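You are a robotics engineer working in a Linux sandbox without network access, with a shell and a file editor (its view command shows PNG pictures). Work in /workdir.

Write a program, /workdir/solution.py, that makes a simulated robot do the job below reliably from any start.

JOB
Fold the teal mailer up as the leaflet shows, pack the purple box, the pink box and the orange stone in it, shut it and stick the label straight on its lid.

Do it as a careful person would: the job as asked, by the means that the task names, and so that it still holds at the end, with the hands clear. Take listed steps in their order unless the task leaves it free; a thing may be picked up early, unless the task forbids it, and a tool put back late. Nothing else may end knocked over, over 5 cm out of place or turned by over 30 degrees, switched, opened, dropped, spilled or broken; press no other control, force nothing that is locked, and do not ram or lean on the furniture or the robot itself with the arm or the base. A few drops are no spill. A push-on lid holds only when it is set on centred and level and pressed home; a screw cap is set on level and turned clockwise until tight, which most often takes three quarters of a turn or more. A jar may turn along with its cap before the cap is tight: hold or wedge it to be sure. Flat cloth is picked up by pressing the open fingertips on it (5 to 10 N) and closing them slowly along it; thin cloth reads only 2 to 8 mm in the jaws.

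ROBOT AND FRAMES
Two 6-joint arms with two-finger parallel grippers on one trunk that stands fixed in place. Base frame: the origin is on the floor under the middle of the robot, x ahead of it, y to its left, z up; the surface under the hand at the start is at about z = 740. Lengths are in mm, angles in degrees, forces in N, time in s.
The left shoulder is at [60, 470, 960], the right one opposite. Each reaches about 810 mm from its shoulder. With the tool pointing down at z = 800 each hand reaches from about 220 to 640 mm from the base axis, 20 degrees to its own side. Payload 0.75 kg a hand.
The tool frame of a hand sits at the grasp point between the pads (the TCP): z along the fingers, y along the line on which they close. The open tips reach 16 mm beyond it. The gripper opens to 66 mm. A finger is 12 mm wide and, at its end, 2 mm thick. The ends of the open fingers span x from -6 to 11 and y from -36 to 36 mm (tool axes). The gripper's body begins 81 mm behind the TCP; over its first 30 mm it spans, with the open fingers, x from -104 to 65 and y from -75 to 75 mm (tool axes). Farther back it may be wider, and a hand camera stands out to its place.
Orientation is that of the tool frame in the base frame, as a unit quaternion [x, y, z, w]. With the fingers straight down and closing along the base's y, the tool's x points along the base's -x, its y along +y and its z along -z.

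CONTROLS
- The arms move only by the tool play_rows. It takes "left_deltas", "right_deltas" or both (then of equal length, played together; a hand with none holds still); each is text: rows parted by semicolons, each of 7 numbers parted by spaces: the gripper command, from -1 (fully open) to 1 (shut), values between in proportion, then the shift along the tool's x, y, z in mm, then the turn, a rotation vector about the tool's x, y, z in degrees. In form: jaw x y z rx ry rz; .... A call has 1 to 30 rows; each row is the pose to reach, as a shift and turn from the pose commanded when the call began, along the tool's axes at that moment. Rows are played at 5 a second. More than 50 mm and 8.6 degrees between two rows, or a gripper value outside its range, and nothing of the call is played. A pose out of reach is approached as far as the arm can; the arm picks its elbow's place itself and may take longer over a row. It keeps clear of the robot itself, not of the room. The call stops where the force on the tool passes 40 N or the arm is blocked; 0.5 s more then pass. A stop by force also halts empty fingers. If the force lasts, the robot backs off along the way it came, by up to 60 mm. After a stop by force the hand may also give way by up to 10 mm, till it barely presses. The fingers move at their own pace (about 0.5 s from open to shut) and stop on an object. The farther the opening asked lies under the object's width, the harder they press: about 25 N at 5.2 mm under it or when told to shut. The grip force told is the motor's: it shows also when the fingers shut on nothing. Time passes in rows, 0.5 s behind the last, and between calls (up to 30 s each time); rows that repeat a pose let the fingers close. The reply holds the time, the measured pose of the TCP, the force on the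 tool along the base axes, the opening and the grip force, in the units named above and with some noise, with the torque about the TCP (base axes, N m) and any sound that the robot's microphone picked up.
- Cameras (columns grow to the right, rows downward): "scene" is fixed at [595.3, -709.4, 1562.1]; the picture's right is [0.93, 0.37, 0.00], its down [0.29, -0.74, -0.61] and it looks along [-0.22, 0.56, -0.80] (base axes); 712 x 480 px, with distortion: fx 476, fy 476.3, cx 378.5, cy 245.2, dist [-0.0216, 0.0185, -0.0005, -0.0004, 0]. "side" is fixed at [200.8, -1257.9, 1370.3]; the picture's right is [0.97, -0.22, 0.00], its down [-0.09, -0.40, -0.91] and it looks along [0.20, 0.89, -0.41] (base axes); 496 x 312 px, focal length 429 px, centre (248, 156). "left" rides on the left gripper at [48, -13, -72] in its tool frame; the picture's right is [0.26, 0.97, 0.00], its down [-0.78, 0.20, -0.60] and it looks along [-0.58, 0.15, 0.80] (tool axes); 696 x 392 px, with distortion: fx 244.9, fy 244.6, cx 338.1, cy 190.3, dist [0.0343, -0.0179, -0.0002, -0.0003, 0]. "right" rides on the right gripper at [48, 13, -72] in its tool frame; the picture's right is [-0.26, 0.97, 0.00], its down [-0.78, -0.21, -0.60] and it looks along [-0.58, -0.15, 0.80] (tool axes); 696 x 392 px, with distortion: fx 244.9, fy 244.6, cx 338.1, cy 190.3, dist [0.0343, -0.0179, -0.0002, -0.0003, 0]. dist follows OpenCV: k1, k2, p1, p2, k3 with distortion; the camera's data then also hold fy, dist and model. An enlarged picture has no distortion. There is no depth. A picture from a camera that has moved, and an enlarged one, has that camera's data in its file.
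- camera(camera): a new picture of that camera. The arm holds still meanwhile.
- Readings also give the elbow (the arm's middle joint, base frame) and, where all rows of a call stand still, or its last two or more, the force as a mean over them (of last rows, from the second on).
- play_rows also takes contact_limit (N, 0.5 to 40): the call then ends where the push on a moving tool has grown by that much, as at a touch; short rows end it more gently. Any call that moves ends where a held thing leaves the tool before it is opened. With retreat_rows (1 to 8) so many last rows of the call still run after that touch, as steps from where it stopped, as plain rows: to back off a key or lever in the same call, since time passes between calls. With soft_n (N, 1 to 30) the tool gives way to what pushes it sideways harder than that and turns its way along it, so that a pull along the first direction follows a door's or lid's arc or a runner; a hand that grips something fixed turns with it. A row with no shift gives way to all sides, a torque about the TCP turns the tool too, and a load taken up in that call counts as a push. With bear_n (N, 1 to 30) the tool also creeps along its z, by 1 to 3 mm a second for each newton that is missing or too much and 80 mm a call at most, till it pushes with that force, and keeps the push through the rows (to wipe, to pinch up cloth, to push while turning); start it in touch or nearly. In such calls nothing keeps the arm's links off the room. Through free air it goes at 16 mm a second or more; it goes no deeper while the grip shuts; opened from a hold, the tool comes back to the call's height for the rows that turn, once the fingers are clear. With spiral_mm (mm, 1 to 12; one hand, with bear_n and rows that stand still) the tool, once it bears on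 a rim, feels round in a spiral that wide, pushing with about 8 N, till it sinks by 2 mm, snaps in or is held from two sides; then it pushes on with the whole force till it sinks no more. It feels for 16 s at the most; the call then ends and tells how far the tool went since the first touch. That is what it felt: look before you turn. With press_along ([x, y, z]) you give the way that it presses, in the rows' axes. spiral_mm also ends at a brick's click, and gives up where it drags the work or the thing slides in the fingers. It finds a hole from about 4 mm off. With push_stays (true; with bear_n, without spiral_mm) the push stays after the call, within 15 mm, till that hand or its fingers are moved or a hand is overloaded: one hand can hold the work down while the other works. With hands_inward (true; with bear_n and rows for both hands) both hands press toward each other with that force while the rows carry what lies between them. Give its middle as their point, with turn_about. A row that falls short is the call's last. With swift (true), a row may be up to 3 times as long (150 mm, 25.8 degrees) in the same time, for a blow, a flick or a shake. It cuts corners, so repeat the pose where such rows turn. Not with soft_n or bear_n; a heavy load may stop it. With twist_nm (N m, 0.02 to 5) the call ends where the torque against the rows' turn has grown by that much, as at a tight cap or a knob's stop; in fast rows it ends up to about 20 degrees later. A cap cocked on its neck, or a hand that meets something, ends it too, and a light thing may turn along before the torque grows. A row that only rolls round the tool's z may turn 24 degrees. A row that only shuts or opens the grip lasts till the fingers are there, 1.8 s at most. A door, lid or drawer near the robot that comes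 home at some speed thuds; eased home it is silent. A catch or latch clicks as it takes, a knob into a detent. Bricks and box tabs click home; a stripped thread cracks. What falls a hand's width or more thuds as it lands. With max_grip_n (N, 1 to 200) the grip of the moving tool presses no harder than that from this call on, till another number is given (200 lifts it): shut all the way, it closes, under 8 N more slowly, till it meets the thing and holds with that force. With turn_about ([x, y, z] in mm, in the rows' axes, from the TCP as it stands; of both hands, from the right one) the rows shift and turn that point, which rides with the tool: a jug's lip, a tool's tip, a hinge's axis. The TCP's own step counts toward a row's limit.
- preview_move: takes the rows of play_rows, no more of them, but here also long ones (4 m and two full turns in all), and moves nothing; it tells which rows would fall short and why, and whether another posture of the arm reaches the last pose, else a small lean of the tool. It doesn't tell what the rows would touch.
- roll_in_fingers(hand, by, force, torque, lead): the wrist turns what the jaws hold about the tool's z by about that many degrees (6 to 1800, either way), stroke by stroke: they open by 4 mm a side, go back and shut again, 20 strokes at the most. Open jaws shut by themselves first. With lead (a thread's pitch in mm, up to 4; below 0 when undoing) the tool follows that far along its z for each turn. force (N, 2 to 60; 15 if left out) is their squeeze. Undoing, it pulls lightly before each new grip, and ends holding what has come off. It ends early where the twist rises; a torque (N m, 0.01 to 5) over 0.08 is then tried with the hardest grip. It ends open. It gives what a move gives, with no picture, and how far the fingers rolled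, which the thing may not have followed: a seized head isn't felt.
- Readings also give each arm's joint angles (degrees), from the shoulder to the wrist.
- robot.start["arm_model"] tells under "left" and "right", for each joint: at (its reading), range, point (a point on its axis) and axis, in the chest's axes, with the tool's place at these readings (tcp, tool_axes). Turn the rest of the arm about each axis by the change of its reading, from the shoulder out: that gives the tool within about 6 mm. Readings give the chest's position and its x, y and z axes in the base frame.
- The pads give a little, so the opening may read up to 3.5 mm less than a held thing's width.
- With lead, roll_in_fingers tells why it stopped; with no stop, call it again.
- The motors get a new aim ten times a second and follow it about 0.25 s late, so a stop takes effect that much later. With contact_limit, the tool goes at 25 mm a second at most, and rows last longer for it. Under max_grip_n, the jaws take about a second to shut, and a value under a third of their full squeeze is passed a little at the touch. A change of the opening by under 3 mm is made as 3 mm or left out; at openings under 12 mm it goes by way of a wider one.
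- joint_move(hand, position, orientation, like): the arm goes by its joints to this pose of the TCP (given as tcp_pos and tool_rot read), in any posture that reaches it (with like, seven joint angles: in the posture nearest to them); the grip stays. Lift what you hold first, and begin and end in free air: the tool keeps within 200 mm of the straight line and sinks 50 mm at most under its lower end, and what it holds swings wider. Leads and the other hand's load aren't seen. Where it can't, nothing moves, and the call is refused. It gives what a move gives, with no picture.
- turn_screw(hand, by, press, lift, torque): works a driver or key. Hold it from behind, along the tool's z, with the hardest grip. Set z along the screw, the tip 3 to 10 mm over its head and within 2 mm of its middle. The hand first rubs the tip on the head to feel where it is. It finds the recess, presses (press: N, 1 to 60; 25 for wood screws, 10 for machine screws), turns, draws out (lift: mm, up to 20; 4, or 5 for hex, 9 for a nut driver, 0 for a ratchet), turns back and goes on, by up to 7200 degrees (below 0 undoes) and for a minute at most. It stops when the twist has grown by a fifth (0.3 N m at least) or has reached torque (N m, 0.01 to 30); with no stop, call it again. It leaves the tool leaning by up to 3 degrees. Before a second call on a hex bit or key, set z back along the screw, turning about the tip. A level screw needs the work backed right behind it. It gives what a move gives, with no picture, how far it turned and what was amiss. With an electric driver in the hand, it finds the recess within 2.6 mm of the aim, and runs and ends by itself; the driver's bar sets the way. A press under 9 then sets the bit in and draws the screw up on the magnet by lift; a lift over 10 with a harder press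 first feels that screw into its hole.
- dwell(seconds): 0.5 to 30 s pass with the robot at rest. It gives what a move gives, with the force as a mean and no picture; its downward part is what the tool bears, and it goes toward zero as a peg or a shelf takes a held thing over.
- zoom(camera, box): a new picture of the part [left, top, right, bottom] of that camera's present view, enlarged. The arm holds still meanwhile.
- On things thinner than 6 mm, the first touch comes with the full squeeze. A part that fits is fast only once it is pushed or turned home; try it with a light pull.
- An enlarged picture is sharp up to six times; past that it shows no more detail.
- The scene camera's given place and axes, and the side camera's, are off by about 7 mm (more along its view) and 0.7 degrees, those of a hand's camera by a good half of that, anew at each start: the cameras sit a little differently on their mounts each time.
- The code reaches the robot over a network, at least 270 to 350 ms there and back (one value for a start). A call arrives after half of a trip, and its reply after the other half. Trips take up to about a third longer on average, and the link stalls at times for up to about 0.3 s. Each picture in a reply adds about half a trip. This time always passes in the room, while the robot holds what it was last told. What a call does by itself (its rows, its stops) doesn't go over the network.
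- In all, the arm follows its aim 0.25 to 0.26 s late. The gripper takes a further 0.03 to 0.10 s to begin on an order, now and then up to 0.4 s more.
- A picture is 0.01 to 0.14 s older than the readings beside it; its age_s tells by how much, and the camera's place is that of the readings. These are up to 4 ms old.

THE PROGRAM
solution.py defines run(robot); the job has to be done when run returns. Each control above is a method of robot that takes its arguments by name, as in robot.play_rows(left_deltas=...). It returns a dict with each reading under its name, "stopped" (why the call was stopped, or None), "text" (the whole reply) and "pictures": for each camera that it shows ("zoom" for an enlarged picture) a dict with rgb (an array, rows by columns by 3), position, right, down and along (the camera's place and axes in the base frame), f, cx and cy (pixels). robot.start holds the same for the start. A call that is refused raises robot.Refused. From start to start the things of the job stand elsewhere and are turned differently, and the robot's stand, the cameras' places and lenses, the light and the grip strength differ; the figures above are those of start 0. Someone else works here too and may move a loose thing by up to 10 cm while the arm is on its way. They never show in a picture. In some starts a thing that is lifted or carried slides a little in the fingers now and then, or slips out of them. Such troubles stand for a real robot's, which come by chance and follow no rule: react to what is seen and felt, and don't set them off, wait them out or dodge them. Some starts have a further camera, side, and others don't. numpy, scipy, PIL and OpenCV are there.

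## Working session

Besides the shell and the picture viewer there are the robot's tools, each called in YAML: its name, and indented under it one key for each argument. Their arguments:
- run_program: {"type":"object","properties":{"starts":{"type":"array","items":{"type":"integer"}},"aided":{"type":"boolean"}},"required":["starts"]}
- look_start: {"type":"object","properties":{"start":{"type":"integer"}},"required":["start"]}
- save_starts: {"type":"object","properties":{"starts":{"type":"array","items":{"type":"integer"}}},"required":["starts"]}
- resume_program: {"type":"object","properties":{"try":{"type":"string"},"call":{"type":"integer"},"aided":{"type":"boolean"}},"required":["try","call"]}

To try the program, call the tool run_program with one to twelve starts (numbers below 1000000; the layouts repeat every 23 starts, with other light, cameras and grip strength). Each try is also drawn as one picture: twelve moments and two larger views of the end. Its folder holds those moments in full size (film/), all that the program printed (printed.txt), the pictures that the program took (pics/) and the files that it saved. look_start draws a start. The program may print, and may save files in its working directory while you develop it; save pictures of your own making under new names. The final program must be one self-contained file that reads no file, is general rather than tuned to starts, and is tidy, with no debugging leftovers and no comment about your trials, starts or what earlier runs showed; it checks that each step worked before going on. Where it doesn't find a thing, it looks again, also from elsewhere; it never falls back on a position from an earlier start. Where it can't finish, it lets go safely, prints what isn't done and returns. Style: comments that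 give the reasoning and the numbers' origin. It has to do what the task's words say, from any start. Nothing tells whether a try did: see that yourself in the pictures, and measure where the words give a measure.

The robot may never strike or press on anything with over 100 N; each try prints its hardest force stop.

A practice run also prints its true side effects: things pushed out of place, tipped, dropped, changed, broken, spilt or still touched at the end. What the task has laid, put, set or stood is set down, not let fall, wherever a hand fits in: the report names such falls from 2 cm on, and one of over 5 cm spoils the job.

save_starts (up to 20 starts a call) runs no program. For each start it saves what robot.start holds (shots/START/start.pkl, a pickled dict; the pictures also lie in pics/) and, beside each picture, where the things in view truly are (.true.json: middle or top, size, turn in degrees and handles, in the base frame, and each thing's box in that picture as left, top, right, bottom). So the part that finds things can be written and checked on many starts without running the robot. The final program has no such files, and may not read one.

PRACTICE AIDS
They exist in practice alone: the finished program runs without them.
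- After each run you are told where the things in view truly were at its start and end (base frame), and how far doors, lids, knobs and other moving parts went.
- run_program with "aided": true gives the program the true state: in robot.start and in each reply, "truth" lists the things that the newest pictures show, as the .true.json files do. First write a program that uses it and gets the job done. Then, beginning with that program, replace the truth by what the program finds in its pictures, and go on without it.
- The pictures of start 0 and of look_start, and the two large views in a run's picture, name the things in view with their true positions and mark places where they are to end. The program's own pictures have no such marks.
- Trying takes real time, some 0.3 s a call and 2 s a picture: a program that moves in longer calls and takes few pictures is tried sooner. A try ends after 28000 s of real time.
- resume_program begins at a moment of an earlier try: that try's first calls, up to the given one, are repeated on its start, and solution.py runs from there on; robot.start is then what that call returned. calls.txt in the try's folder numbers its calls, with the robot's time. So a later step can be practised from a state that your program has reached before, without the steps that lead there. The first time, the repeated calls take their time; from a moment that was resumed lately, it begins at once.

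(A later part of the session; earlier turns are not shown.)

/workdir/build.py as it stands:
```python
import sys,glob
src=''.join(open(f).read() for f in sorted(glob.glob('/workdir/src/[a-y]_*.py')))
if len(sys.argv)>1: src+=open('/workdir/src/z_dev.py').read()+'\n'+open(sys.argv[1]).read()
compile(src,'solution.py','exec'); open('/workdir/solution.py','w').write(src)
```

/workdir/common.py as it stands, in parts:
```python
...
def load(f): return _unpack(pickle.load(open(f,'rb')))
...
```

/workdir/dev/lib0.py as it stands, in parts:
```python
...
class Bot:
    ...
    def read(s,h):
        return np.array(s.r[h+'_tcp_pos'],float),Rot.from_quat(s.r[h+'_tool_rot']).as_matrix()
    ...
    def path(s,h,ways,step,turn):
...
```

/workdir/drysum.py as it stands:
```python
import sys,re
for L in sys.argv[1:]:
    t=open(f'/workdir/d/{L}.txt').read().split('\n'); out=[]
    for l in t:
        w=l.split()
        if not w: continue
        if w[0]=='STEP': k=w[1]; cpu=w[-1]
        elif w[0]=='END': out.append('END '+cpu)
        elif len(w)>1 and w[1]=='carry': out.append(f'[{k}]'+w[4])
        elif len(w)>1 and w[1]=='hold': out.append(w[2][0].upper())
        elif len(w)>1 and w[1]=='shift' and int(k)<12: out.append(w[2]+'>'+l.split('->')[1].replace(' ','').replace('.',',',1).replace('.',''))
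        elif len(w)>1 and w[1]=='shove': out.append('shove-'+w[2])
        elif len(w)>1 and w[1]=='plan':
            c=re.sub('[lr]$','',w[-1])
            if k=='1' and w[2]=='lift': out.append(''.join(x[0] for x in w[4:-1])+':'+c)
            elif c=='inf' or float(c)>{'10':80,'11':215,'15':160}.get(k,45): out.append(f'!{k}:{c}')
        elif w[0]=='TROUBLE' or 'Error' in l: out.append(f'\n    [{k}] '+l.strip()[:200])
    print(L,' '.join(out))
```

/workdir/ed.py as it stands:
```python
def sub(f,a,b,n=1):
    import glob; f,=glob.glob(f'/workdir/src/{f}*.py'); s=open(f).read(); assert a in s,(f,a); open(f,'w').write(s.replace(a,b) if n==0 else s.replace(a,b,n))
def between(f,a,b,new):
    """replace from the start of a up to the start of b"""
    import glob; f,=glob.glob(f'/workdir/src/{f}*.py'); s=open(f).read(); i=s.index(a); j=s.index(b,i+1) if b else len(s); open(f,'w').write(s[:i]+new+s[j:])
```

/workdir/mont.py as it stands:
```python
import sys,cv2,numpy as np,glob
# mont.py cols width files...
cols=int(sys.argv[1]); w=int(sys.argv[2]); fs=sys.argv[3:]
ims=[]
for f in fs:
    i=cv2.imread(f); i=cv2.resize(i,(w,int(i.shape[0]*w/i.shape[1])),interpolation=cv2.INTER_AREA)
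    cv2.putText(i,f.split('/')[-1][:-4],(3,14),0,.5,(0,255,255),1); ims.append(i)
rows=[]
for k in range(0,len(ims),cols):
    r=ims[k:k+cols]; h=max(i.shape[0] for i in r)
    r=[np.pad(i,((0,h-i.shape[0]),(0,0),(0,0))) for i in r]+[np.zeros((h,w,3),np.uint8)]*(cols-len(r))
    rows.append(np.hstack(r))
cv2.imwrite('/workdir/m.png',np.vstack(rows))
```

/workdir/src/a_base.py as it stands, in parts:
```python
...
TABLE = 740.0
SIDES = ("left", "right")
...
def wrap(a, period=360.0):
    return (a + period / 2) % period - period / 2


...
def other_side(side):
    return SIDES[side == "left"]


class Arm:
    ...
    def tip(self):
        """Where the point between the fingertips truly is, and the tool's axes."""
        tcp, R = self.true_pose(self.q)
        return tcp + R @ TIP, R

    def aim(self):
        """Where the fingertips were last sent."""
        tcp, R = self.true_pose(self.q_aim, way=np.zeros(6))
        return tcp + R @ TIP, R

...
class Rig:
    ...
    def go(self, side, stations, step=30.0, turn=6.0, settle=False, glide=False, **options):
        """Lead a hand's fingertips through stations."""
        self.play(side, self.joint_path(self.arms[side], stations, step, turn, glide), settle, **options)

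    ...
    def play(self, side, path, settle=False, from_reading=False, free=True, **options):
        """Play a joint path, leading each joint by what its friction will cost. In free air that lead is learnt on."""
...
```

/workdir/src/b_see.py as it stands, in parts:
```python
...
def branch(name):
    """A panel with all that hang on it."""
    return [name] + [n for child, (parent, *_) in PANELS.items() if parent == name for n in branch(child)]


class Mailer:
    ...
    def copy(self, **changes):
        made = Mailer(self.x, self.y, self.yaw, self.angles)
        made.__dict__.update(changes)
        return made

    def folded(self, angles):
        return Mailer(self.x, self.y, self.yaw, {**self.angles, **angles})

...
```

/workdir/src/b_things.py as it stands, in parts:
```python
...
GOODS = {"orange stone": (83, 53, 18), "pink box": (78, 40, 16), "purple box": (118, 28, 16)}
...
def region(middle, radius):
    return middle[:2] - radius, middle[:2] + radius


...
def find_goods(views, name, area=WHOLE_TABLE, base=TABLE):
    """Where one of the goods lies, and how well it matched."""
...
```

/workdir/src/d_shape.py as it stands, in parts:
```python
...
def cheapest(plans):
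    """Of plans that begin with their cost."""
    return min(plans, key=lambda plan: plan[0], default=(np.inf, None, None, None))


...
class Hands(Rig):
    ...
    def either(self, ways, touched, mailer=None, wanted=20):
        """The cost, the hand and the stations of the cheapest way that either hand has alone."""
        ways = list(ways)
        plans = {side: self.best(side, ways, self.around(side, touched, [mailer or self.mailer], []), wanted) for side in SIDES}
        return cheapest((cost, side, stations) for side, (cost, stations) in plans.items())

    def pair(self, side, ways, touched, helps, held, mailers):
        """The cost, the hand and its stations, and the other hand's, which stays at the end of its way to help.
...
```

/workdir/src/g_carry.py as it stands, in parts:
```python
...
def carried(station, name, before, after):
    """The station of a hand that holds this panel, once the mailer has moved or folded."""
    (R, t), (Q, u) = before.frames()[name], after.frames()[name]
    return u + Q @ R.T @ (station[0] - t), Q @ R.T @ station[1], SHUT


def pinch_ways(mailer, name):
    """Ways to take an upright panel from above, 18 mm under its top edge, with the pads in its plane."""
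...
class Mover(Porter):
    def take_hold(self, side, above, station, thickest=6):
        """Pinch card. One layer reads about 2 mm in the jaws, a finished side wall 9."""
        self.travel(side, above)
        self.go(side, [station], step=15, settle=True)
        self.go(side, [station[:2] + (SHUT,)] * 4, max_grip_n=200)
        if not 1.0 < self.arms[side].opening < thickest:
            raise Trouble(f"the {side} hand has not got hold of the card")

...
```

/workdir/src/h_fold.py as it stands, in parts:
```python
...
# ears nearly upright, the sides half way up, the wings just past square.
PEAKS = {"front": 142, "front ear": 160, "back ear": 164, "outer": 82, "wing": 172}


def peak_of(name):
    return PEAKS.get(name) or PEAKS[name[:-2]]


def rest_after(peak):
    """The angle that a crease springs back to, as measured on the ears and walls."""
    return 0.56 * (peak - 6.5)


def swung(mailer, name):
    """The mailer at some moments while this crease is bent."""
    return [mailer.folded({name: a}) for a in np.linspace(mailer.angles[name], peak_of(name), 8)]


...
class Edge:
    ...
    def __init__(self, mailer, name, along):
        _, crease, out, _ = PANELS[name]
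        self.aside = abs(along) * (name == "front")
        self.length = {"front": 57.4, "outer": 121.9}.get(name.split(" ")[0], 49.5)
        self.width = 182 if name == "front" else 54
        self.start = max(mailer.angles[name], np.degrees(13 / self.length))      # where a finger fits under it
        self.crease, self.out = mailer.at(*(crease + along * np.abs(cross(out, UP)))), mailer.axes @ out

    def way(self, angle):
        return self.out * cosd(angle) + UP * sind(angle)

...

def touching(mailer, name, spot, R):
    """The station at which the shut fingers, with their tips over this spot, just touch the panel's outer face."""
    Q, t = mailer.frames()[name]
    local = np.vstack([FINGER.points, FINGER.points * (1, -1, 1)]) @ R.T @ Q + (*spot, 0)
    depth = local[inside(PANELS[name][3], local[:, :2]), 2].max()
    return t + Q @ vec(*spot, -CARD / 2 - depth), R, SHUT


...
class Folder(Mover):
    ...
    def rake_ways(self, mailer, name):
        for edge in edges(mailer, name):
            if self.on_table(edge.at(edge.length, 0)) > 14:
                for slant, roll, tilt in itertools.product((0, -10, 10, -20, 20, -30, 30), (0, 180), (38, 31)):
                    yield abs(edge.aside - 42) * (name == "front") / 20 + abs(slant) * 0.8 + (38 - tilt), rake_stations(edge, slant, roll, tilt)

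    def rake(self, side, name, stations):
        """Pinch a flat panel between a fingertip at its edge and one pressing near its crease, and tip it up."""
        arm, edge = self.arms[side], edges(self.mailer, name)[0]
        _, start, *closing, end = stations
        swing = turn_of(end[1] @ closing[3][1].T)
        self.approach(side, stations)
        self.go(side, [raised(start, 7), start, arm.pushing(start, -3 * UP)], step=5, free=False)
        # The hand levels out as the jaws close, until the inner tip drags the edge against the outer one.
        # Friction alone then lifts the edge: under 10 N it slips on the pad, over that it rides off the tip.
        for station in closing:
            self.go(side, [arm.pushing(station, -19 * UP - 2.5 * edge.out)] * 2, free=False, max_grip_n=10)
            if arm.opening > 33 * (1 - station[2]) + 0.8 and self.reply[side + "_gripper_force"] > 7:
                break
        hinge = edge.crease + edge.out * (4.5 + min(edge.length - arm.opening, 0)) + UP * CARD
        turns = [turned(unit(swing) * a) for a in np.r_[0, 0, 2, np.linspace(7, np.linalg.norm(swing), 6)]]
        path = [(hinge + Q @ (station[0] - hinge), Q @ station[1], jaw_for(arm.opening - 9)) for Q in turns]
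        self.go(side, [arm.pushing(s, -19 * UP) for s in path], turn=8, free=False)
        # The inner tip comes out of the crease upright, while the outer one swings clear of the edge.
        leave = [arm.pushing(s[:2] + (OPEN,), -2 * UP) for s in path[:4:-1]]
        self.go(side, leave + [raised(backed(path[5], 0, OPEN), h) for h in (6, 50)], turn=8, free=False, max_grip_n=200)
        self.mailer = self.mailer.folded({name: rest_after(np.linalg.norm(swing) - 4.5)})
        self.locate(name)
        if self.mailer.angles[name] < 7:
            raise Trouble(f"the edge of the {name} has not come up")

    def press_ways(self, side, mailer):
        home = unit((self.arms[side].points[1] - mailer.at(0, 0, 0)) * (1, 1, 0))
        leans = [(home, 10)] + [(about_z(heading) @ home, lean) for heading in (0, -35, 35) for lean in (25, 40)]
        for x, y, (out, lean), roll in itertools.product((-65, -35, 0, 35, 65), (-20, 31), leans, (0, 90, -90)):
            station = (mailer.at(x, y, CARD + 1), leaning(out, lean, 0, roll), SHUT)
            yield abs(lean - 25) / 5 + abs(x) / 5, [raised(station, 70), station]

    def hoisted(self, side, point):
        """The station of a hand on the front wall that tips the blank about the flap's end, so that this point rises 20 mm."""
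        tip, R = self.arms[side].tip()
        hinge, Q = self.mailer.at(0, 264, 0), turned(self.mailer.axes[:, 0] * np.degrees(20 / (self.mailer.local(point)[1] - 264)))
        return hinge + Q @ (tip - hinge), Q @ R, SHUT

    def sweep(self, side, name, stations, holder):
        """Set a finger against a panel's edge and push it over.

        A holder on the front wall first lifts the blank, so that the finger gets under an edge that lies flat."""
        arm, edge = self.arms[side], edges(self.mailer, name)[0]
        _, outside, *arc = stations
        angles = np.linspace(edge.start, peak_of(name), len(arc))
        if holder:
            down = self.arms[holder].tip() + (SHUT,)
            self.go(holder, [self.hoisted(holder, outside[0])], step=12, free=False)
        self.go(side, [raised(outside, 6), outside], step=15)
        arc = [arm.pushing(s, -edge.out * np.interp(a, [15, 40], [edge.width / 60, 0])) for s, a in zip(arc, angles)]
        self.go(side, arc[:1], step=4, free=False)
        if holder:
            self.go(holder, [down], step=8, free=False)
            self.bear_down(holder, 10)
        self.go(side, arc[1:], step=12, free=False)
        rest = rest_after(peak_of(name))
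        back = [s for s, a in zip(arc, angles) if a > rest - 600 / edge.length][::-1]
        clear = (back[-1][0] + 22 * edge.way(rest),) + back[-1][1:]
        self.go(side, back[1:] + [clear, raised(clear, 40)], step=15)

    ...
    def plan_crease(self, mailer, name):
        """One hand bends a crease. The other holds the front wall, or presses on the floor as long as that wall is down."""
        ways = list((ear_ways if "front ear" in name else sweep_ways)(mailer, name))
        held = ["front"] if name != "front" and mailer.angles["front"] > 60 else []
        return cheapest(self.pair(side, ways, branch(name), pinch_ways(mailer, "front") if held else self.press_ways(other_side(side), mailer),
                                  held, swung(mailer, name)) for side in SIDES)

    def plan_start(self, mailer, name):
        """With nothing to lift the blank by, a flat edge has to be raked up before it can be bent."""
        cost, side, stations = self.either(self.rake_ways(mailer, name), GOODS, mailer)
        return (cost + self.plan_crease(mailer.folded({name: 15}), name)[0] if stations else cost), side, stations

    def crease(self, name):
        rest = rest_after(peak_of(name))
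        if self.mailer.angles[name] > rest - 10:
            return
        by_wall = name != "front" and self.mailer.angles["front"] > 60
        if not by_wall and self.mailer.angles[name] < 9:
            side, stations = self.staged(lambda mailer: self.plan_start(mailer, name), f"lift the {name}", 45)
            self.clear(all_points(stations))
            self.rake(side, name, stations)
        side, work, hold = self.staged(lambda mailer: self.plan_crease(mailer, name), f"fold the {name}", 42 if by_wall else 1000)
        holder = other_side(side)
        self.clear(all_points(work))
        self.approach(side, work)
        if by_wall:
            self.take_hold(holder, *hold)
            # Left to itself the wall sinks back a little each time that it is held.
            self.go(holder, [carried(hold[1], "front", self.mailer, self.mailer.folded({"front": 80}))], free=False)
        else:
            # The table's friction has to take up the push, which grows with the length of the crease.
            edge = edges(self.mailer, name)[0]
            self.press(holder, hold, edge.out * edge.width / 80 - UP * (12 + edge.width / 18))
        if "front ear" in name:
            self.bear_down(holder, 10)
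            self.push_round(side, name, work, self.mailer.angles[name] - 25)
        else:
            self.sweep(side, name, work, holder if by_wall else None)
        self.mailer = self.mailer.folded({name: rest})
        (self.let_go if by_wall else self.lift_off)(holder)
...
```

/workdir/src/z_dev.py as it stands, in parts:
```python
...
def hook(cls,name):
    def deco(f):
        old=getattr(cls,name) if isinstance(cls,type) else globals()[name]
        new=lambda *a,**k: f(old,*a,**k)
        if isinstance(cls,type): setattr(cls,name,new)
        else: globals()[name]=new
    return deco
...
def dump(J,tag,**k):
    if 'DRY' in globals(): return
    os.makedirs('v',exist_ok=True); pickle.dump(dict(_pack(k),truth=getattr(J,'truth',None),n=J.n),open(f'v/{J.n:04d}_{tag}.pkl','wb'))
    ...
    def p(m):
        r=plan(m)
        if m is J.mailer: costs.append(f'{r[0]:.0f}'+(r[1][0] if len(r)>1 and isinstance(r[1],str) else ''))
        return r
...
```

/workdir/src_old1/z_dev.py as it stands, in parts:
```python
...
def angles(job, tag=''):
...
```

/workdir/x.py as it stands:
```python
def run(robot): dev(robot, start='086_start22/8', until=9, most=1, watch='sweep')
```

View /workdir/m.png

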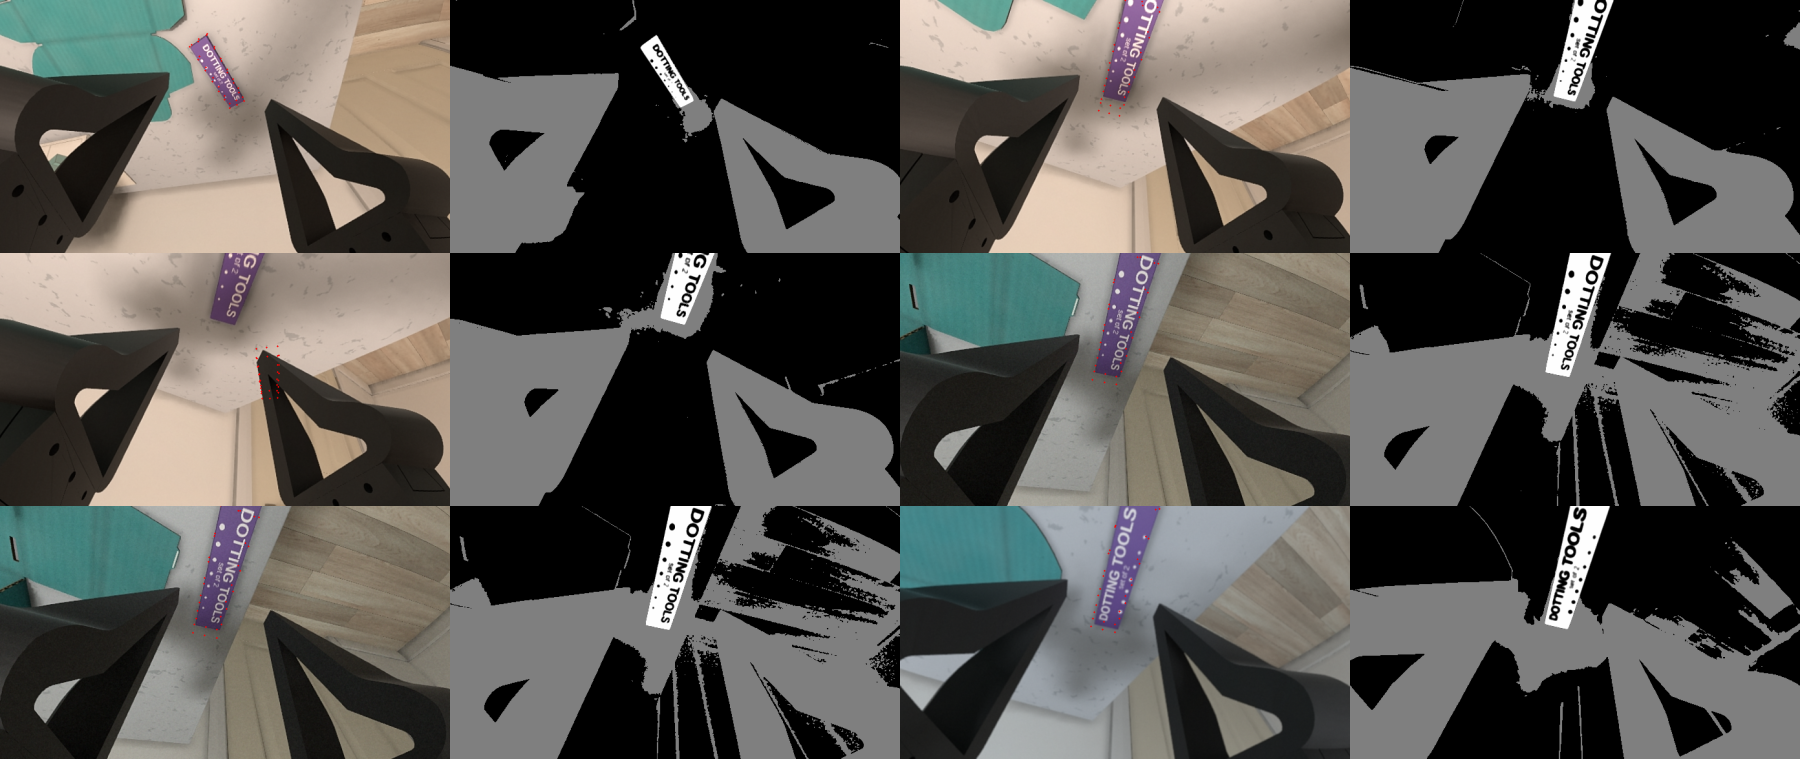

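```bash
cd /workdir && cat > t4.py <<'E'
exec(open('/workdir/common.py').read())
for f in sorted(glob.glob('runs/08[4-9]*/v/*_rec.pkl')+glob.glob('runs/09*/v/*_rec.pkl'))[::int(sys.argv[1])]:
    d=load(f); v=d['view']; n=d['name']; th,sc=find_goods([v],n,region(d['before'].middle,130)); t=d['truth'][n]
    print(f[5:],n[:4],int(v.p[2]-740),f'{sc:.2f}',(th.middle-t['centre'])[:2],round(wrap(th.yaw-t['yaw']-90*('stone' in n),180),1))
for f in sorted(glob.glob('runs/08[4-9]*/v/*_stock.pkl')):
    d=load(f); out=[]
    for n in GOODS:
        th,sc=find_goods(d['views'],n); t=d['truth'].get(n)
        out+=[f'{sc:.2f}',t and (th.middle-t['centre'])[:2].round()]
    print(f[5:],*out)
E
cat > /tmp/e.py <<'E'
from ed import *
between('b_things','    has = np.clip(along','\n\ndef find_goods','''    has = np.where(across < 0.36 * along + 0.02, np.clip(along / 0.12 - 2, -1, 1), -1).astype(np.float32)
    stroke = 2 * int(900 / (view.p[2] - TABLE)) + 1      # pixels that span 7 mm
    hidden = view.blind & (view.fingers | (view.bright < 60))
    return cv2.morphologyEx(has, cv2.MORPH_CLOSE, np.ones((stroke, stroke))) * ~hidden
''')
E
python3 t4.py 3 > /tmp/old.txt; PYTHONPATH=. python3 /tmp/e.py; python3 t4.py 3 > /tmp/new.txt; paste /tmp/old.txt <(cut -d' ' -f2- /tmp/new.txt)
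```

```text
085_start22/v/0087_rec.pkl purp 254 0.47 [0.2 4.2] 1.0	purp 254 0.56 [-0.5  4.2] 0.5
086_start0/v/0064_rec.pkl purp 260 0.38 [ 2.6 -5.1] -1.5	purp 260 0.52 [ 2.6 -5.6] -1.0
086_start0/v/0070_rec.pkl purp 272 0.32 [ 2.9 -4.4] 0.0	purp 272 0.50 [ 3.1 -4.6] -1.0
086_start0/v/0076_rec.pkl purp 167 0.23 [24.8  2.2] -2.0	purp 167 0.42 [ 1.  -5.6] -1.0
086_start0/v/0082_rec.pkl purp 257 0.33 [ 1.6 -4.8] -1.5	purp 257 0.51 [ 1.1 -6.2] -1.0
086_start0/v/0127_rec.pkl purp 256 0.39 [ 1.4 -4.8] -1.5	purp 256 0.51 [ 1.1 -6. ] -1.0
086_start0/v/0133_rec.pkl purp 163 0.22 [11.5 -1.5] 0.0	purp 163 0.43 [ 1.4 -5.5] -1.0
086_start0/v/0139_rec.pkl purp 257 0.32 [ 1.8 -5.1] -1.5	purp 257 0.51 [ 1.3 -6.3] -1.0
086_start0/v/0153_rec.pkl purp 256 0.35 [ 2.3 -5.8] -1.5	purp 256 0.52 [ 2.5 -6.5] -1.0
086_start0/v/0159_rec.pkl purp 163 0.22 [13.9 -1.3] 0.0	purp 163 0.43 [ 1.6 -5.8] -1.0
086_start0/v/0165_rec.pkl purp 255 0.33 [ 0.8 -4.5] -1.5	purp 255 0.51 [ 0.3 -5.2] -1.0
086_start0/v/0171_rec.pkl purp 163 0.23 [23.9  1.9] -2.0	purp 163 0.43 [ 1.5 -5.9] -1.0
086_start1/v/0120_rec.pkl oran 168 0.40 [8.5 2.7] 2.0	oran 168 0.66 [9.2 2.7] 2.0
086_start1/v/0184_rec.pkl purp 254 0.43 [1.2 5.4] 1.0	purp 254 0.63 [1.2 5.4] 1.0
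086_start1/v/0249_rec.pkl purp 157 0.25 [12.1  5.1] 0.5	purp 157 0.49 [1.  4.4] 1.0
086_start22/v/0177_rec.pkl purp 258 0.48 [1.6 3.4] 0.5	purp 258 0.59 [1.6 3.4] 0.5
084_start1/v/0020_stock.pkl 0.35 [-13.  -9.] 0.43 [-14. -10.] 0.42 [-2. -5.]	0.41 [-13.  -9.] 0.44 [-15.  -9.] 0.45 [-4. -3.]
084_start1/v/0050_stock.pkl 0.56 [ 5. -0.] 0.63 [ 6. -3.] 0.49 [-2.  3.]	0.62 [ 5. -0.] 0.67 [ 5. -3.] 0.54 [-2.  3.]
084_start15/v/0020_stock.pkl 0.25 [ -2. -33.] 0.29 [ -8. -38.] 0.22 [ 255. -947.]	0.29 [ -2. -33.] 0.31 [ -9. -32.] 0.22 [ 255. -947.]
084_start15/v/0050_stock.pkl 0.54 [6. 0.] 0.65 [ 7. -1.] 0.43 [-2.  8.]	0.60 [6. 0.] 0.68 [ 7. -1.] 0.45 [-2.  8.]
084_start2/v/0020_stock.pkl 0.28 [-22. -27.] 0.19 [-27. -36.] 0.28 [-12. -13.]	0.31 [-23. -27.] 0.21 [-28. -35.] 0.29 [-13. -12.]
084_start2/v/0050_stock.pkl 0.53 [5. 1.] 0.50 [5. 2.] 0.38 [0. 4.]	0.58 [5. 1.] 0.53 [4. 2.] 0.40 [-0.  4.]
086_start0/v/0020_stock.pkl 0.21 [-18.  35.] 0.28 [-21.  41.] 0.25 [ 9. -2.]	0.24 [-18.  36.] 0.31 [-21.  41.] 0.27 [ 9. -1.]
086_start0/v/0050_stock.pkl 0.49 [ -4. -11.] 0.54 [-4. -8.] 0.45 [ 4. -6.]	0.53 [ -4. -11.] 0.57 [-4. -8.] 0.48 [ 5. -6.]
086_start1/v/0020_stock.pkl 0.35 [-13.  -9.] 0.42 [-16.  -9.] 0.41 [-2. -5.]	0.41 [-13.  -9.] 0.45 [-16. -10.] 0.44 [-2. -3.]
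086_start1/v/0050_stock.pkl 0.55 [ 5. -1.] 0.61 [ 5. -4.] 0.53 [0. 3.]	0.61 [ 5. -1.] 0.65 [ 5. -4.] 0.58 [-0.  3.]
086_start22/v/0020_stock.pkl 0.46 [4. 6.] 0.33 [-2.  3.] 0.42 [ 4. -7.]	0.50 [4. 6.] 0.35 [-1.  3.] 0.43 [ 4. -7.]
086_start22/v/0050_stock.pkl 0.59 [ 1. -5.] 0.41 [-0. -5.] 0.45 [1. 5.]	0.63 [ 1. -5.] 0.42 [-0. -5.] 0.47 [1. 5.]
```

```bash
cd /workdir && sed -n 252,262p runs/086_start1/calls.txt | cut -c1-260; ls runs/086_start1/s; python3 mont.py 3 600 runs/086_start1/s/*.png
```

```text
252 673.3 s play_rows
253 673.7 s camera
254 675.7 s play_rows
255 677.0 s play_rows
256 678.5 s play_rows
257 683.2 s play_rows
258 683.5 s zoom
0078_trouble.png
0129_trouble.png
0258_trouble.png
```

View /workdir/m.png

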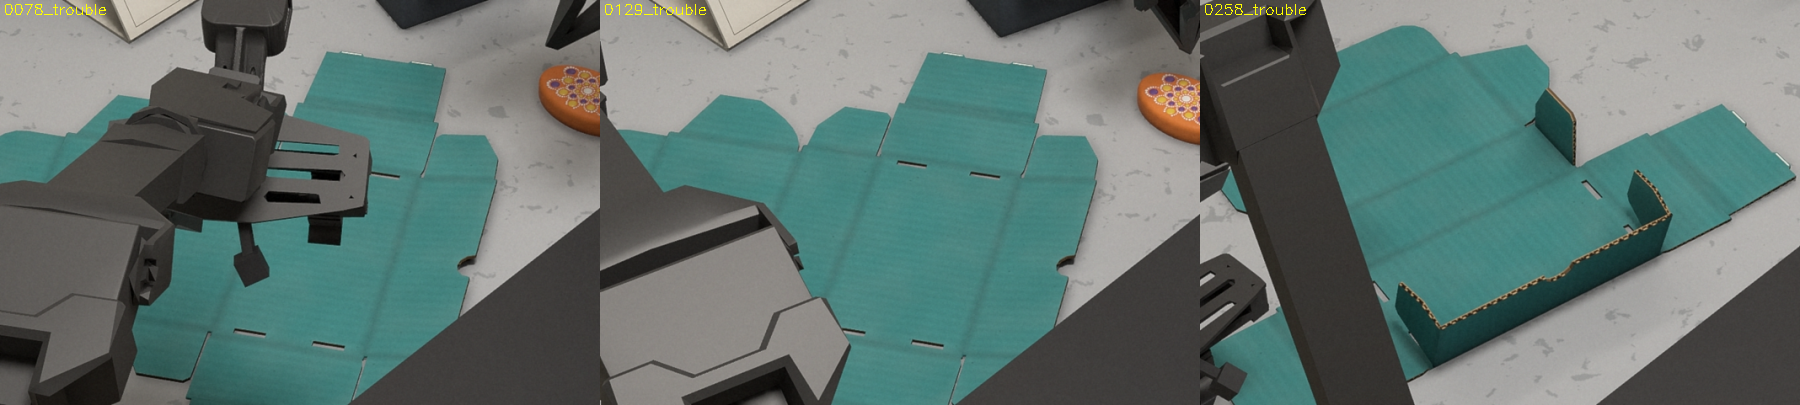

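```bash
cd /workdir && cat > /tmp/e.py <<'E'
from ed import *
sub('h_','''def swung(mailer, name):''','''def rest_of(name):
    """Where a panel should stand once it is creased. A side's other two creases take 10 degrees of its bend."""
    return rest_after(peak_of(name) - 10 * ("outer" in name))


def swung(mailer, name):''')
sub('h_','rest_after(peak_of(name))','rest_of(name)',0)
sub('i_','rest_after(peak_of(name))','rest_of(name)',0)
sub('h_','''        self.start = max(mailer.angles[name], np.degrees(13 / self.length))      # where a finger fits under it
''','''        # The angle at which a finger is set under it. A flat edge is lifted for that, so there is height to spare.
        self.start = max(mailer.angles[name], np.degrees((13 if mailer.angles[name] >= RAKED else 17) / self.length))
''')
sub('h_','''"wing": 172}
''','''"wing": 172}
RAKED = 7        # from this angle on, a fingertip gets under an edge
''')
sub('h_','if self.mailer.angles[name] < 7:','if self.mailer.angles[name] < RAKED:')
sub('h_','if not by_wall and self.mailer.angles[name] < 9:','if not by_wall and self.mailer.angles[name] < RAKED:')
sub('h_','rises 20 mm','rises 28 mm'); sub('h_','np.degrees(20 / (self','np.degrees(28 / (self')
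sub('h_','''        cost, side, stations = self.either(self.rake_ways(mailer, name), GOODS, mailer)
''','''        if mailer.angles[name] >= RAKED:
            return self.plan_crease(mailer, name)[:3]
        cost, side, stations = self.either(self.rake_ways(mailer, name), GOODS, mailer)
''')
sub('h_','''        return cheapest(self.pair(side, ways, branch(name), pinch_ways(mailer, "front") if held else self.press_ways(other_side(side), mailer),
                                  held, swung(mailer, name)) for side in SIDES)
''','''        return cheapest(self.pair(side, ways, branch(name), front_ways(mailer) if held else self.press_ways(other_side(side), mailer),
                                  held, swung(mailer, name)) for side in SIDES)
''')
sub('h_','''def touching(mailer''','''def front_ways(mailer):
    """Ways to hold the front wall, nearly upright: left to itself it sinks back a little each time that it is held."""
    for cost, stations in pinch_ways(mailer, "front"):
        yield cost, stations + [carried(stations[1], "front", mailer, mailer.folded({"front": 80}))]


def touching(mailer''')
between('h_','            self.take_hold(holder, *hold)\n','        else:\n            # The table','''            self.take_hold(holder, *hold[:2])
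            self.go(holder, hold[2:], free=False)
''')
sub('z_','''FITS=[]
''','''FITS=[]; PLAYS=[]
@hook(Rig,'play')
def _(old,J,side,path,settle=False,from_reading=False,free=True,**k):
    a=J.arms[side]; rec=dict(side=side,free=free,fr=from_reading,q0=a.q.copy(),aim0=a.q_aim.copy(),cmd0=a.q_command.copy(),path=np.array([p[0] for p in path]),extra=a.extra_lead.copy(),load=bool(J.load))
    old(J,side,path,False,from_reading,free,**k)
    if 'DRY' not in globals():
        PLAYS.append(dict(rec,n=J.n,q=a.q.copy(),aim=a.q_aim.copy(),cmd=a.q_command.copy(),lag=a.tip()[0]-a.aim()[0],force=a.force,settle=settle,error=a.error.copy(),way=a.way.copy()))
        if len(PLAYS)%10==0: pickle.dump(PLAYS,open('plays.pkl','wb'))
    if settle and np.linalg.norm(a.tip()[0]-a.aim()[0])>1.2: J.play(side,path[-1:],from_reading=True)
''')
E
PYTHONPATH=. python3 /tmp/e.py; echo "def run(robot): dev(robot, most=3, trace='sweep shift')" > x.py && python3 build.py x.py; python3 drysum.py 15 16 17 18 19 20 21 22
```

```text
15 f:26 purple>[369,365] purple>[369,390] [10](380,60,-90) L [11](380,0,-90) R END cpu=96
16 f:21 [4](380,120,-90) pink>[363,-320] L purple>[513,405] [10](355,30,-90) orange>[413,-395] L END cpu=72
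17 f:27 [4](355,180,-102) orange>[460,-335] L [10](355,150,-90) L !10:195 [11](355,0,-90) L END cpu=132
18 beR:3 [2](405,30,-90) purple>[632,278] R END cpu=61
19 beL:6 !2:76 !2:75 [6](355,150,-102) purple>[348,430] L purple>[348,455] [10](355,90,-90) L [11](355,0,-90) R END cpu=173
20 f:23 pink>[361,-421] [5](380,150,-102) purple>[336,429] L [10](380,60,-90) L [11](380,0,-90) R END cpu=96
21 beL:28 [2](405,30,-90) purple>[600,293] L END cpu=56
22 beR:16 [2](405,90,-90) purple>[650,278] R shove-pink pink>[275,-522] [10](380,60,-90) L [11](355,0,-90) R END cpu=90
```

run_program:
  starts: [0,1,22,2]
  aided: true

```text
start 0: the program ran to its end; ended at 456 s after 182 calls; force stops 0; side effects: none; picture: runs/088_start0/film.png
truly, at the start (base frame, mm): teal mailer middle [381.0, 49.0, 741.0], turned -98.0 degrees; purple box middle [580.0, 199.0, 748.0], turned 20.0 degrees; teal mailer inside top [385.0, 48.0, 743.0], turned -98.0 degrees; pink box middle [355.0, -234.0, 748.0], turned 34.0 degrees; orange stone middle [581.0, -182.0, 749.0], turned 150.0 degrees; label middle [453.0, -355.0, 815.0], turned -90.0 degrees; teal mailer front wall middle [301.0, 59.0, 741.0], turned to -0.0 degrees (shut 90.0, open 0.0); teal mailer left front ear middle [316.0, 171.0, 741.0], turned to -0.0 degrees (shut 90.0, open 0.0); teal mailer left outer wall middle [397.0, 170.0, 741.0], turned to -0.0 degrees (shut 90.0, open 0.0); teal mailer back wall middle [462.0, 38.0, 741.0], turned to -0.0 degrees (shut 90.0, open 0.0); teal mailer right front ear middle [287.0, -53.0, 741.0], turned to -0.0 degrees (shut 90.0, open 0.0); teal mailer right outer wall middle [365.0, -73.0, 741.0], turned to -0.0 degrees (shut 90.0, open 0.0); teal mailer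 left wall top middle [401.0, 202.0, 741.0], turned to 0.0 degrees (shut 90.0, open 0.0); teal mailer left back ear middle [475.0, 150.0, 741.0], turned to 0.0 degrees (shut 90.0, open 0.0); teal mailer right inner wall middle [357.0, -136.0, 741.0], turned to 0.0 degrees (shut 90.0, open 0.0); teal mailer right wall top middle [361.0, -105.0, 741.0], turned to 0.0 degrees (shut 90.0, open 0.0)
truly, at the end (base frame, mm): teal mailer middle [407.0, 88.0, 742.0], turned -103.0 degrees; purple box middle [617.0, 285.0, 748.0], turned 0.0 degrees; teal mailer inside top [411.0, 87.0, 743.0], turned -103.0 degrees; pink box middle [321.0, -335.0, 748.0], turned 90.0 degrees; orange stone middle [581.0, -182.0, 749.0], turned 150.0 degrees; label middle [453.0, -355.0, 815.0], turned -90.0 degrees; teal mailer left front ear middle [353.0, 216.0, 742.0], turned to 0.0 degrees (shut 90.0, open 0.0); teal mailer right front ear middle [304.0, -4.0, 742.0], turned to 1.2 degrees (shut 90.0, open 0.0); teal mailer right wall top middle [373.0, -63.0, 742.0], turned to 0.3 degrees (shut 90.0, open 0.0); teal mailer right inner wall middle [366.0, -94.0, 742.0], turned to 0.2 degrees (shut 90.0, open 0.0); teal mailer right outer wall middle [380.0, -31.0, 742.0], turned to 0.1 degrees (shut 90.0, open 0.0); teal mailer front wall middle [327.0, 106.0, 742.0], turned to 0.0 degrees (shut 90.0, open 0.0); teal mailer left outer wall middle [433.0, 208.0, 742.0], turned to 0.0 degrees (shut 90.0, open 0.0); teal mailer left wall top middle [440.0, 239.0, 742.0], turned to -0.0 degrees (shut 90.0, open 0.0); teal mailer right back ear middle [460.0, -39.0, 742.0], turned to 0.3 degrees (shut 90.0, open 0.0); teal mailer left inner wall middle [447.0, 270.0, 742.0], turned to 0.0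 degrees (shut 90.0, open 0.0)
truly, parts that move: teal mailer front wall turns from 90 (shut) to 0 (open) degrees: -0 at the start, -0 to 0.9 on the way, 0 at the end; teal mailer left front ear turns from 90 (shut) to 0 (open) degrees: -0 at the start, -0 to -0 on the way, 0 at the end; teal mailer left outer wall turns from 90 (shut) to 0 (open) degrees: -0 at the start, -0 to -0 on the way, 0 at the end; teal mailer back wall turns from 90 (shut) to 0 (open) degrees: -0 at the start, -0 to -0 on the way, -0 at the end; teal mailer right front ear turns from 90 (shut) to 0 (open) degrees: -0 at the start, -0 to 1.2 on the way, 1.2 at the end; teal mailer right outer wall turns from 90 (shut) to 0 (open) degrees: -0 at the start, -0 to 0.8 on the way, 0.1 at the end; teal mailer left wall top turns from 90 (shut) to 0 (open) degrees: 0 at the start, 0 to 0 on the way, -0 at the end; teal mailer left back ear turns from 90 (shut) to 0 (open) degrees: 0 at the start, -0.1 to 155.8 on the way, 80.4 at the end
While lifting the blank's first edge: the edge of the back ear L has not come up.
While folding the front: the edge of the front has not come up.
While folding the front: the edge of the front has not come up.

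start 1: the program ran to its end; ended at 383 s after 132 calls; force stops 0; side effects: none; picture: runs/088_start1/film.png
truly, at the start (base frame, mm): teal mailer middle [351.0, 30.0, 741.0], turned -58.0 degrees; purple box middle [395.0, 362.0, 748.0], turned -48.0 degrees; teal mailer inside top [354.0, 32.0, 743.0], turned -58.0 degrees; pink box middle [281.0, -380.0, 748.0], turned -35.0 degrees; orange stone middle [314.0, -218.0, 749.0], turned 92.0 degrees; label middle [472.0, -249.0, 815.0], turned -108.0 degrees; teal mailer left outer wall middle [287.0, 135.0, 741.0], turned to -0.0 degrees (shut 90.0, open 0.0); teal mailer left back ear middle [360.0, 168.0, 741.0], turned to 0.0 degrees (shut 90.0, open 0.0); teal mailer back wall middle [421.0, 73.0, 741.0], turned to -0.0 degrees (shut 90.0, open 0.0); teal mailer left wall top middle [270.0, 162.0, 741.0], turned to 0.0 degrees (shut 90.0, open 0.0); teal mailer left front ear middle [224.0, 84.0, 741.0], turned to -0.0 degrees (shut 90.0, open 0.0); teal mailer left inner wall middle [253.0, 189.0, 741.0], turned to 0.0 degrees (shut 90.0, open 0.0); teal mailer front wall middle [282.0, -12.0, 741.0], turned to -0.0 degrees (shut 90.0, open 0.0); teal mailer left lid wing middle [435.0, 203.0, 741.0], turned to 0.0 degrees (shut 90.0, open 0.0); teal mailer lid middle [489.0, 115.0, 741.0], turned to -0.0 degrees (shut 90.0, open 0.0); label feeder middle [507.0, -260.0, 777.0], turned -108.0 degrees
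truly, at the end (base frame, mm): teal mailer middle [352.0, 166.0, 745.0], turned -46.0 degrees; purple box middle [394.0, 362.0, 748.0], turned -48.0 degrees; teal mailer inside top [355.0, 168.0, 746.0], turned -46.0 degrees; pink box middle [281.0, -380.0, 748.0], turned -35.0 degrees; orange stone middle [314.0, -218.0, 749.0], turned 92.0 degrees; label middle [472.0, -249.0, 815.0], turned -108.0 degrees; teal mailer front wall middle [294.0, 110.0, 748.0], turned to 16.3 degrees (shut 90.0, open 0.0); teal mailer right front ear middle [372.0, 29.0, 748.0], turned to 0.5 degrees (shut 90.0, open 0.0); teal mailer right outer wall middle [436.0, 77.0, 745.0], turned to 0.9 degrees (shut 90.0, open 0.0); teal mailer left back ear middle [332.0, 303.0, 750.0], turned to -0.0 degrees (shut 90.0, open 0.0); teal mailer left outer wall middle [267.0, 255.0, 745.0], turned to 0.9 degrees (shut 90.0, open 0.0); teal mailer left front ear middle [217.0, 193.0, 748.0], turned to -0.1 degrees (shut 90.0, open 0.0); teal mailer right wall top middle [458.0, 53.0, 746.0], turned to 1.2 degrees (shut 90.0, open 0.0); teal mailer back wall middle [411.0, 222.0, 750.0], turned to 1.5 degrees (shut 90.0, open 0.0); teal mailer left wall top middle [245.0, 278.0, 746.0], turned to 0.3 degrees (shut 90.0, open 0.0); teal mailer right inner wall middle [480.0, 30.0, 747.0], turned to 1.2 degrees (shut 90.0, open 0.0)
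truly, parts that move: teal mailer left outer wall turns from 90 (shut) to 0 (open) degrees: -0 at the start, -0.6 to 8.3 on the way, 0.9 at the end; teal mailer left back ear turns from 90 (shut) to 0 (open) degrees: 0 at the start, 0 to 0 on the way, -0 at the end; teal mailer back wall turns from 90 (shut) to 0 (open) degrees: -0 at the start, -0.5 to 6.6 on the way, 1.5 at the end; teal mailer left wall top turns from 90 (shut) to 0 (open) degrees: 0 at the start, 0 to 4.5 on the way, 0.3 at the end; teal mailer left front ear turns from 90 (shut) to 0 (open) degrees: -0 at the start, -0.1 to -0 on the way, -0.1 at the end; teal mailer left inner wall turns from 90 (shut) to 0 (open) degrees: 0 at the start, 0 to 0.6 on the way, 0.6 at the end; teal mailer front wall turns from 90 (shut) to 0 (open) degrees: -0 at the start, -0 to 42.8 on the way, 16.3 at the end; teal mailer left lid wing turns from 90 (shut) to 0 (open) degrees: 0 at the start, 0 to 0.1 on the way, 0.1 at the end
While lifting the blank's first edge: the edge of the front has not come up.
While lifting the blank's first edge: the edge of the front has not come up.
While lifting the blank's first edge: the edge of the front has not come up.

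start 22: the program ran to its end; ended at 720 s after 255 calls; force stops 0; side effects: none; picture: runs/088_start22/film.png
truly, at the start (base frame, mm): teal mailer middle [352.0, -22.0, 741.0], turned -92.0 degrees; purple box middle [481.0, 242.0, 748.0], turned -166.0 degrees; teal mailer inside top [356.0, -22.0, 743.0], turned -92.0 degrees; pink box middle [259.0, -388.0, 748.0], turned -93.0 degrees; orange stone middle [404.0, -512.0, 749.0], turned -100.0 degrees; label middle [342.0, -363.0, 815.0], turned -90.0 degrees; label feeder middle [379.0, -364.0, 777.0], turned -90.0 degrees; teal mailer right inner wall middle [347.0, -209.0, 741.0], turned to 0.0 degrees (shut 90.0, open 0.0); teal mailer front wall middle [271.0, -20.0, 741.0], turned to -0.0 degrees (shut 90.0, open 0.0); teal mailer right wall top middle [348.0, -177.0, 741.0], turned to 0.0 degrees (shut 90.0, open 0.0); teal mailer left front ear middle [275.0, 93.0, 741.0], turned to -0.0 degrees (shut 90.0, open 0.0); teal mailer left outer wall middle [355.0, 100.0, 741.0], turned to -0.0 degrees (shut 90.0, open 0.0); teal mailer right outer wall middle [349.0, -145.0, 741.0], turned to -0.0 degrees (shut 90.0, open 0.0); teal mailer left wall top middle [356.0, 133.0, 741.0], turned to 0.0 degrees (shut 90.0, open 0.0); teal mailer right front ear middle [269.0, -133.0, 741.0], turned to -0.0 degrees (shut 90.0, open 0.0); teal mailer back wall middle [434.0, -24.0, 741.0], turned to -0.0 degrees (shut 90.0, open 0.0)
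truly, at the end (base frame, mm): teal mailer middle [403.0, 110.0, 742.0], turned -102.0 degrees; purple box middle [619.0, 278.0, 748.0], turned -180.0 degrees; teal mailer inside top [407.0, 109.0, 744.0], turned -102.0 degrees; pink box middle [259.0, -388.0, 748.0], turned -93.0 degrees; orange stone middle [404.0, -512.0, 749.0], turned -100.0 degrees; label middle [342.0, -363.0, 815.0], turned -90.0 degrees; teal mailer right front ear middle [345.0, 26.0, 775.0], turned to 81.6 degrees (shut 90.0, open 0.0); teal mailer left front ear middle [382.0, 206.0, 776.0], turned to 88.9 degrees (shut 90.0, open 0.0); teal mailer front wall middle [342.0, 122.0, 769.0], turned to 69.8 degrees (shut 90.0, open 0.0); teal mailer right wall top middle [373.0, -42.0, 742.0], turned to 0.1 degrees (shut 90.0, open 0.0); teal mailer right inner wall middle [366.0, -73.0, 742.0], turned to 0.0 degrees (shut 90.0, open 0.0); teal mailer right outer wall middle [379.0, -10.0, 742.0], turned to 0.5 degrees (shut 90.0, open 0.0); teal mailer right back ear middle [463.0, 3.0, 764.0], turned to 82.6 degrees (shut 90.0, open 0.0); teal mailer left outer wall middle [428.0, 230.0, 743.0], turned to 0.6 degrees (shut 90.0, open 0.0); teal mailer left wall top middle [434.0, 261.0, 743.0], turned to 0.3 degrees (shut 90.0, open 0.0); teal mailer left inner wall middle [441.0, 293.0, 744.0], turned to 0.1 degrees (shut 90.0, open 0.0)
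truly, parts that move: teal mailer right inner wall turns from 90 (shut) to 0 (open) degrees: 0 at the start, 0 to 0 on the way, 0 at the end; teal mailer front wall turns from 90 (shut) to 0 (open) degrees: -0 at the start, -0 to 135.5 on the way, 69.8 at the end; teal mailer right wall top turns from 90 (shut) to 0 (open) degrees: 0 at the start, 0 to 0.1 on the way, 0.1 at the end; teal mailer left front ear turns from 90 (shut) to 0 (open) degrees: -0 at the start, -1.4 to 170.3 on the way, 88.9 at the end; teal mailer left outer wall turns from 90 (shut) to 0 (open) degrees: -0 at the start, -0 to 0.8 on the way, 0.6 at the end; teal mailer right outer wall turns from 90 (shut) to 0 (open) degrees: -0 at the start, -0 to 0.6 on the way, 0.5 at the end; teal mailer left wall top turns from 90 (shut) to 0 (open) degrees: 0 at the start, 0 to 0.3 on the way, 0.3 at the end; teal mailer right front ear turns from 90 (shut) to 0 (open) degrees: -0 at the start, -1.4 to 156.1 on the way, 81.6 at the end
While folding the back ear L: the back ear L has not stayed up.
While folding the back ear L: the back ear L has not stayed up.
While folding the back ear L: the back ear L has not stayed up.

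start 2: the program ran to its end; ended at 340 s after 126 calls; force stops 0; side effects: none; picture: runs/088_start2/film.png
truly, at the start (base frame, mm): teal mailer middle [399.0, 59.0, 741.0], turned -20.0 degrees; purple box middle [297.0, 378.0, 748.0], turned 162.0 degrees; teal mailer inside top [400.0, 63.0, 743.0], turned -20.0 degrees; pink box middle [260.0, -95.0, 748.0], turned 17.0 degrees; orange stone middle [294.0, -320.0, 749.0], turned 62.0 degrees; label middle [442.0, -296.0, 815.0], turned -88.0 degrees; teal mailer left outer wall middle [284.0, 102.0, 741.0], turned to -0.0 degrees (shut 90.0, open 0.0); teal mailer left back ear middle [320.0, 174.0, 741.0], turned to 0.0 degrees (shut 90.0, open 0.0); teal mailer left wall top middle [253.0, 113.0, 741.0], turned to 0.0 degrees (shut 90.0, open 0.0); teal mailer back wall middle [427.0, 136.0, 741.0], turned to -0.0 degrees (shut 90.0, open 0.0); teal mailer left front ear middle [265.0, 23.0, 741.0], turned to -0.0 degrees (shut 90.0, open 0.0); teal mailer left inner wall middle [224.0, 124.0, 741.0], turned to 0.0 degrees (shut 90.0, open 0.0); teal mailer front wall middle [371.0, -17.0, 741.0], turned to -0.0 degrees (shut 90.0, open 0.0); teal mailer left lid wing middle [358.0, 247.0, 741.0], turned to 0.0 degrees (shut 90.0, open 0.0); teal mailer lid middle [454.0, 211.0, 741.0], turned to -0.0 degrees (shut 90.0, open 0.0); teal mailer right front ear middle [477.0, -55.0, 741.0], turned to -0.0 degrees (shut 90.0, open 0.0)
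truly, at the end (base frame, mm): teal mailer middle [396.0, 61.0, 742.0], turned -21.0 degrees; purple box middle [297.0, 378.0, 748.0], turned 162.0 degrees; teal mailer inside top [397.0, 64.0, 743.0], turned -21.0 degrees; pink box middle [268.0, -437.0, 748.0], turned -1.0 degrees; orange stone middle [294.0, -320.0, 749.0], turned 62.0 degrees; label middle [442.0, -296.0, 815.0], turned -88.0 degrees; teal mailer left back ear middle [320.0, 176.0, 742.0], turned to 0.0 degrees (shut 90.0, open 0.0); teal mailer front wall middle [366.0, -15.0, 742.0], turned to 0.0 degrees (shut 90.0, open 0.0); teal mailer left front ear middle [261.0, 27.0, 742.0], turned to 0.0 degrees (shut 90.0, open 0.0); teal mailer left inner wall middle [222.0, 128.0, 742.0], turned to 0.0 degrees (shut 90.0, open 0.0); teal mailer left wall top middle [252.0, 117.0, 742.0], turned to 0.0 degrees (shut 90.0, open 0.0); teal mailer left lid wing middle [359.0, 249.0, 742.0], turned to 0.0 degrees (shut 90.0, open 0.0); teal mailer left outer wall middle [282.0, 105.0, 742.0], turned to 0.0 degrees (shut 90.0, open 0.0); teal mailer back wall middle [425.0, 137.0, 742.0], turned to 0.0 degrees (shut 90.0, open 0.0); teal mailer right front ear middle [472.0, -55.0, 742.0], turned to 0.0 degrees (shut 90.0, open 0.0); teal mailer lid middle [455.0, 211.0, 742.0], turned to -0.0 degrees (shut 90.0, open 0.0)
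truly, parts that move: teal mailer left outer wall turns from 90 (shut) to 0 (open) degrees: -0 at the start, -0 to -0 on the way, 0 at the end; teal mailer left back ear turns from 90 (shut) to 0 (open) degrees: 0 at the start, 0 to 0 on the way, 0 at the end; teal mailer left wall top turns from 90 (shut) to 0 (open) degrees: 0 at the start, 0 to 0 on the way, 0 at the end; teal mailer back wall turns from 90 (shut) to 0 (open) degrees: -0 at the start, -0 to -0 on the way, 0 at the end; teal mailer left front ear turns from 90 (shut) to 0 (open) degrees: -0 at the start, -0 to -0 on the way, 0 at the end; teal mailer left inner wall turns from 90 (shut) to 0 (open) degrees: 0 at the start, 0 to 0 on the way, 0 at the end; teal mailer front wall turns from 90 (shut) to 0 (open) degrees: -0 at the start, -0 to -0 on the way, 0 at the end; teal mailer left lid wing turns from 90 (shut) to 0 (open) degrees: 0 at the start, 0 to 0 on the way, 0 at the end
While lifting the blank's first edge: the edge of the front has not come up.
While lifting the blank's first edge: the edge of the front has not come up.
While lifting the blank's first edge: the edge of the front has not come up.
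```

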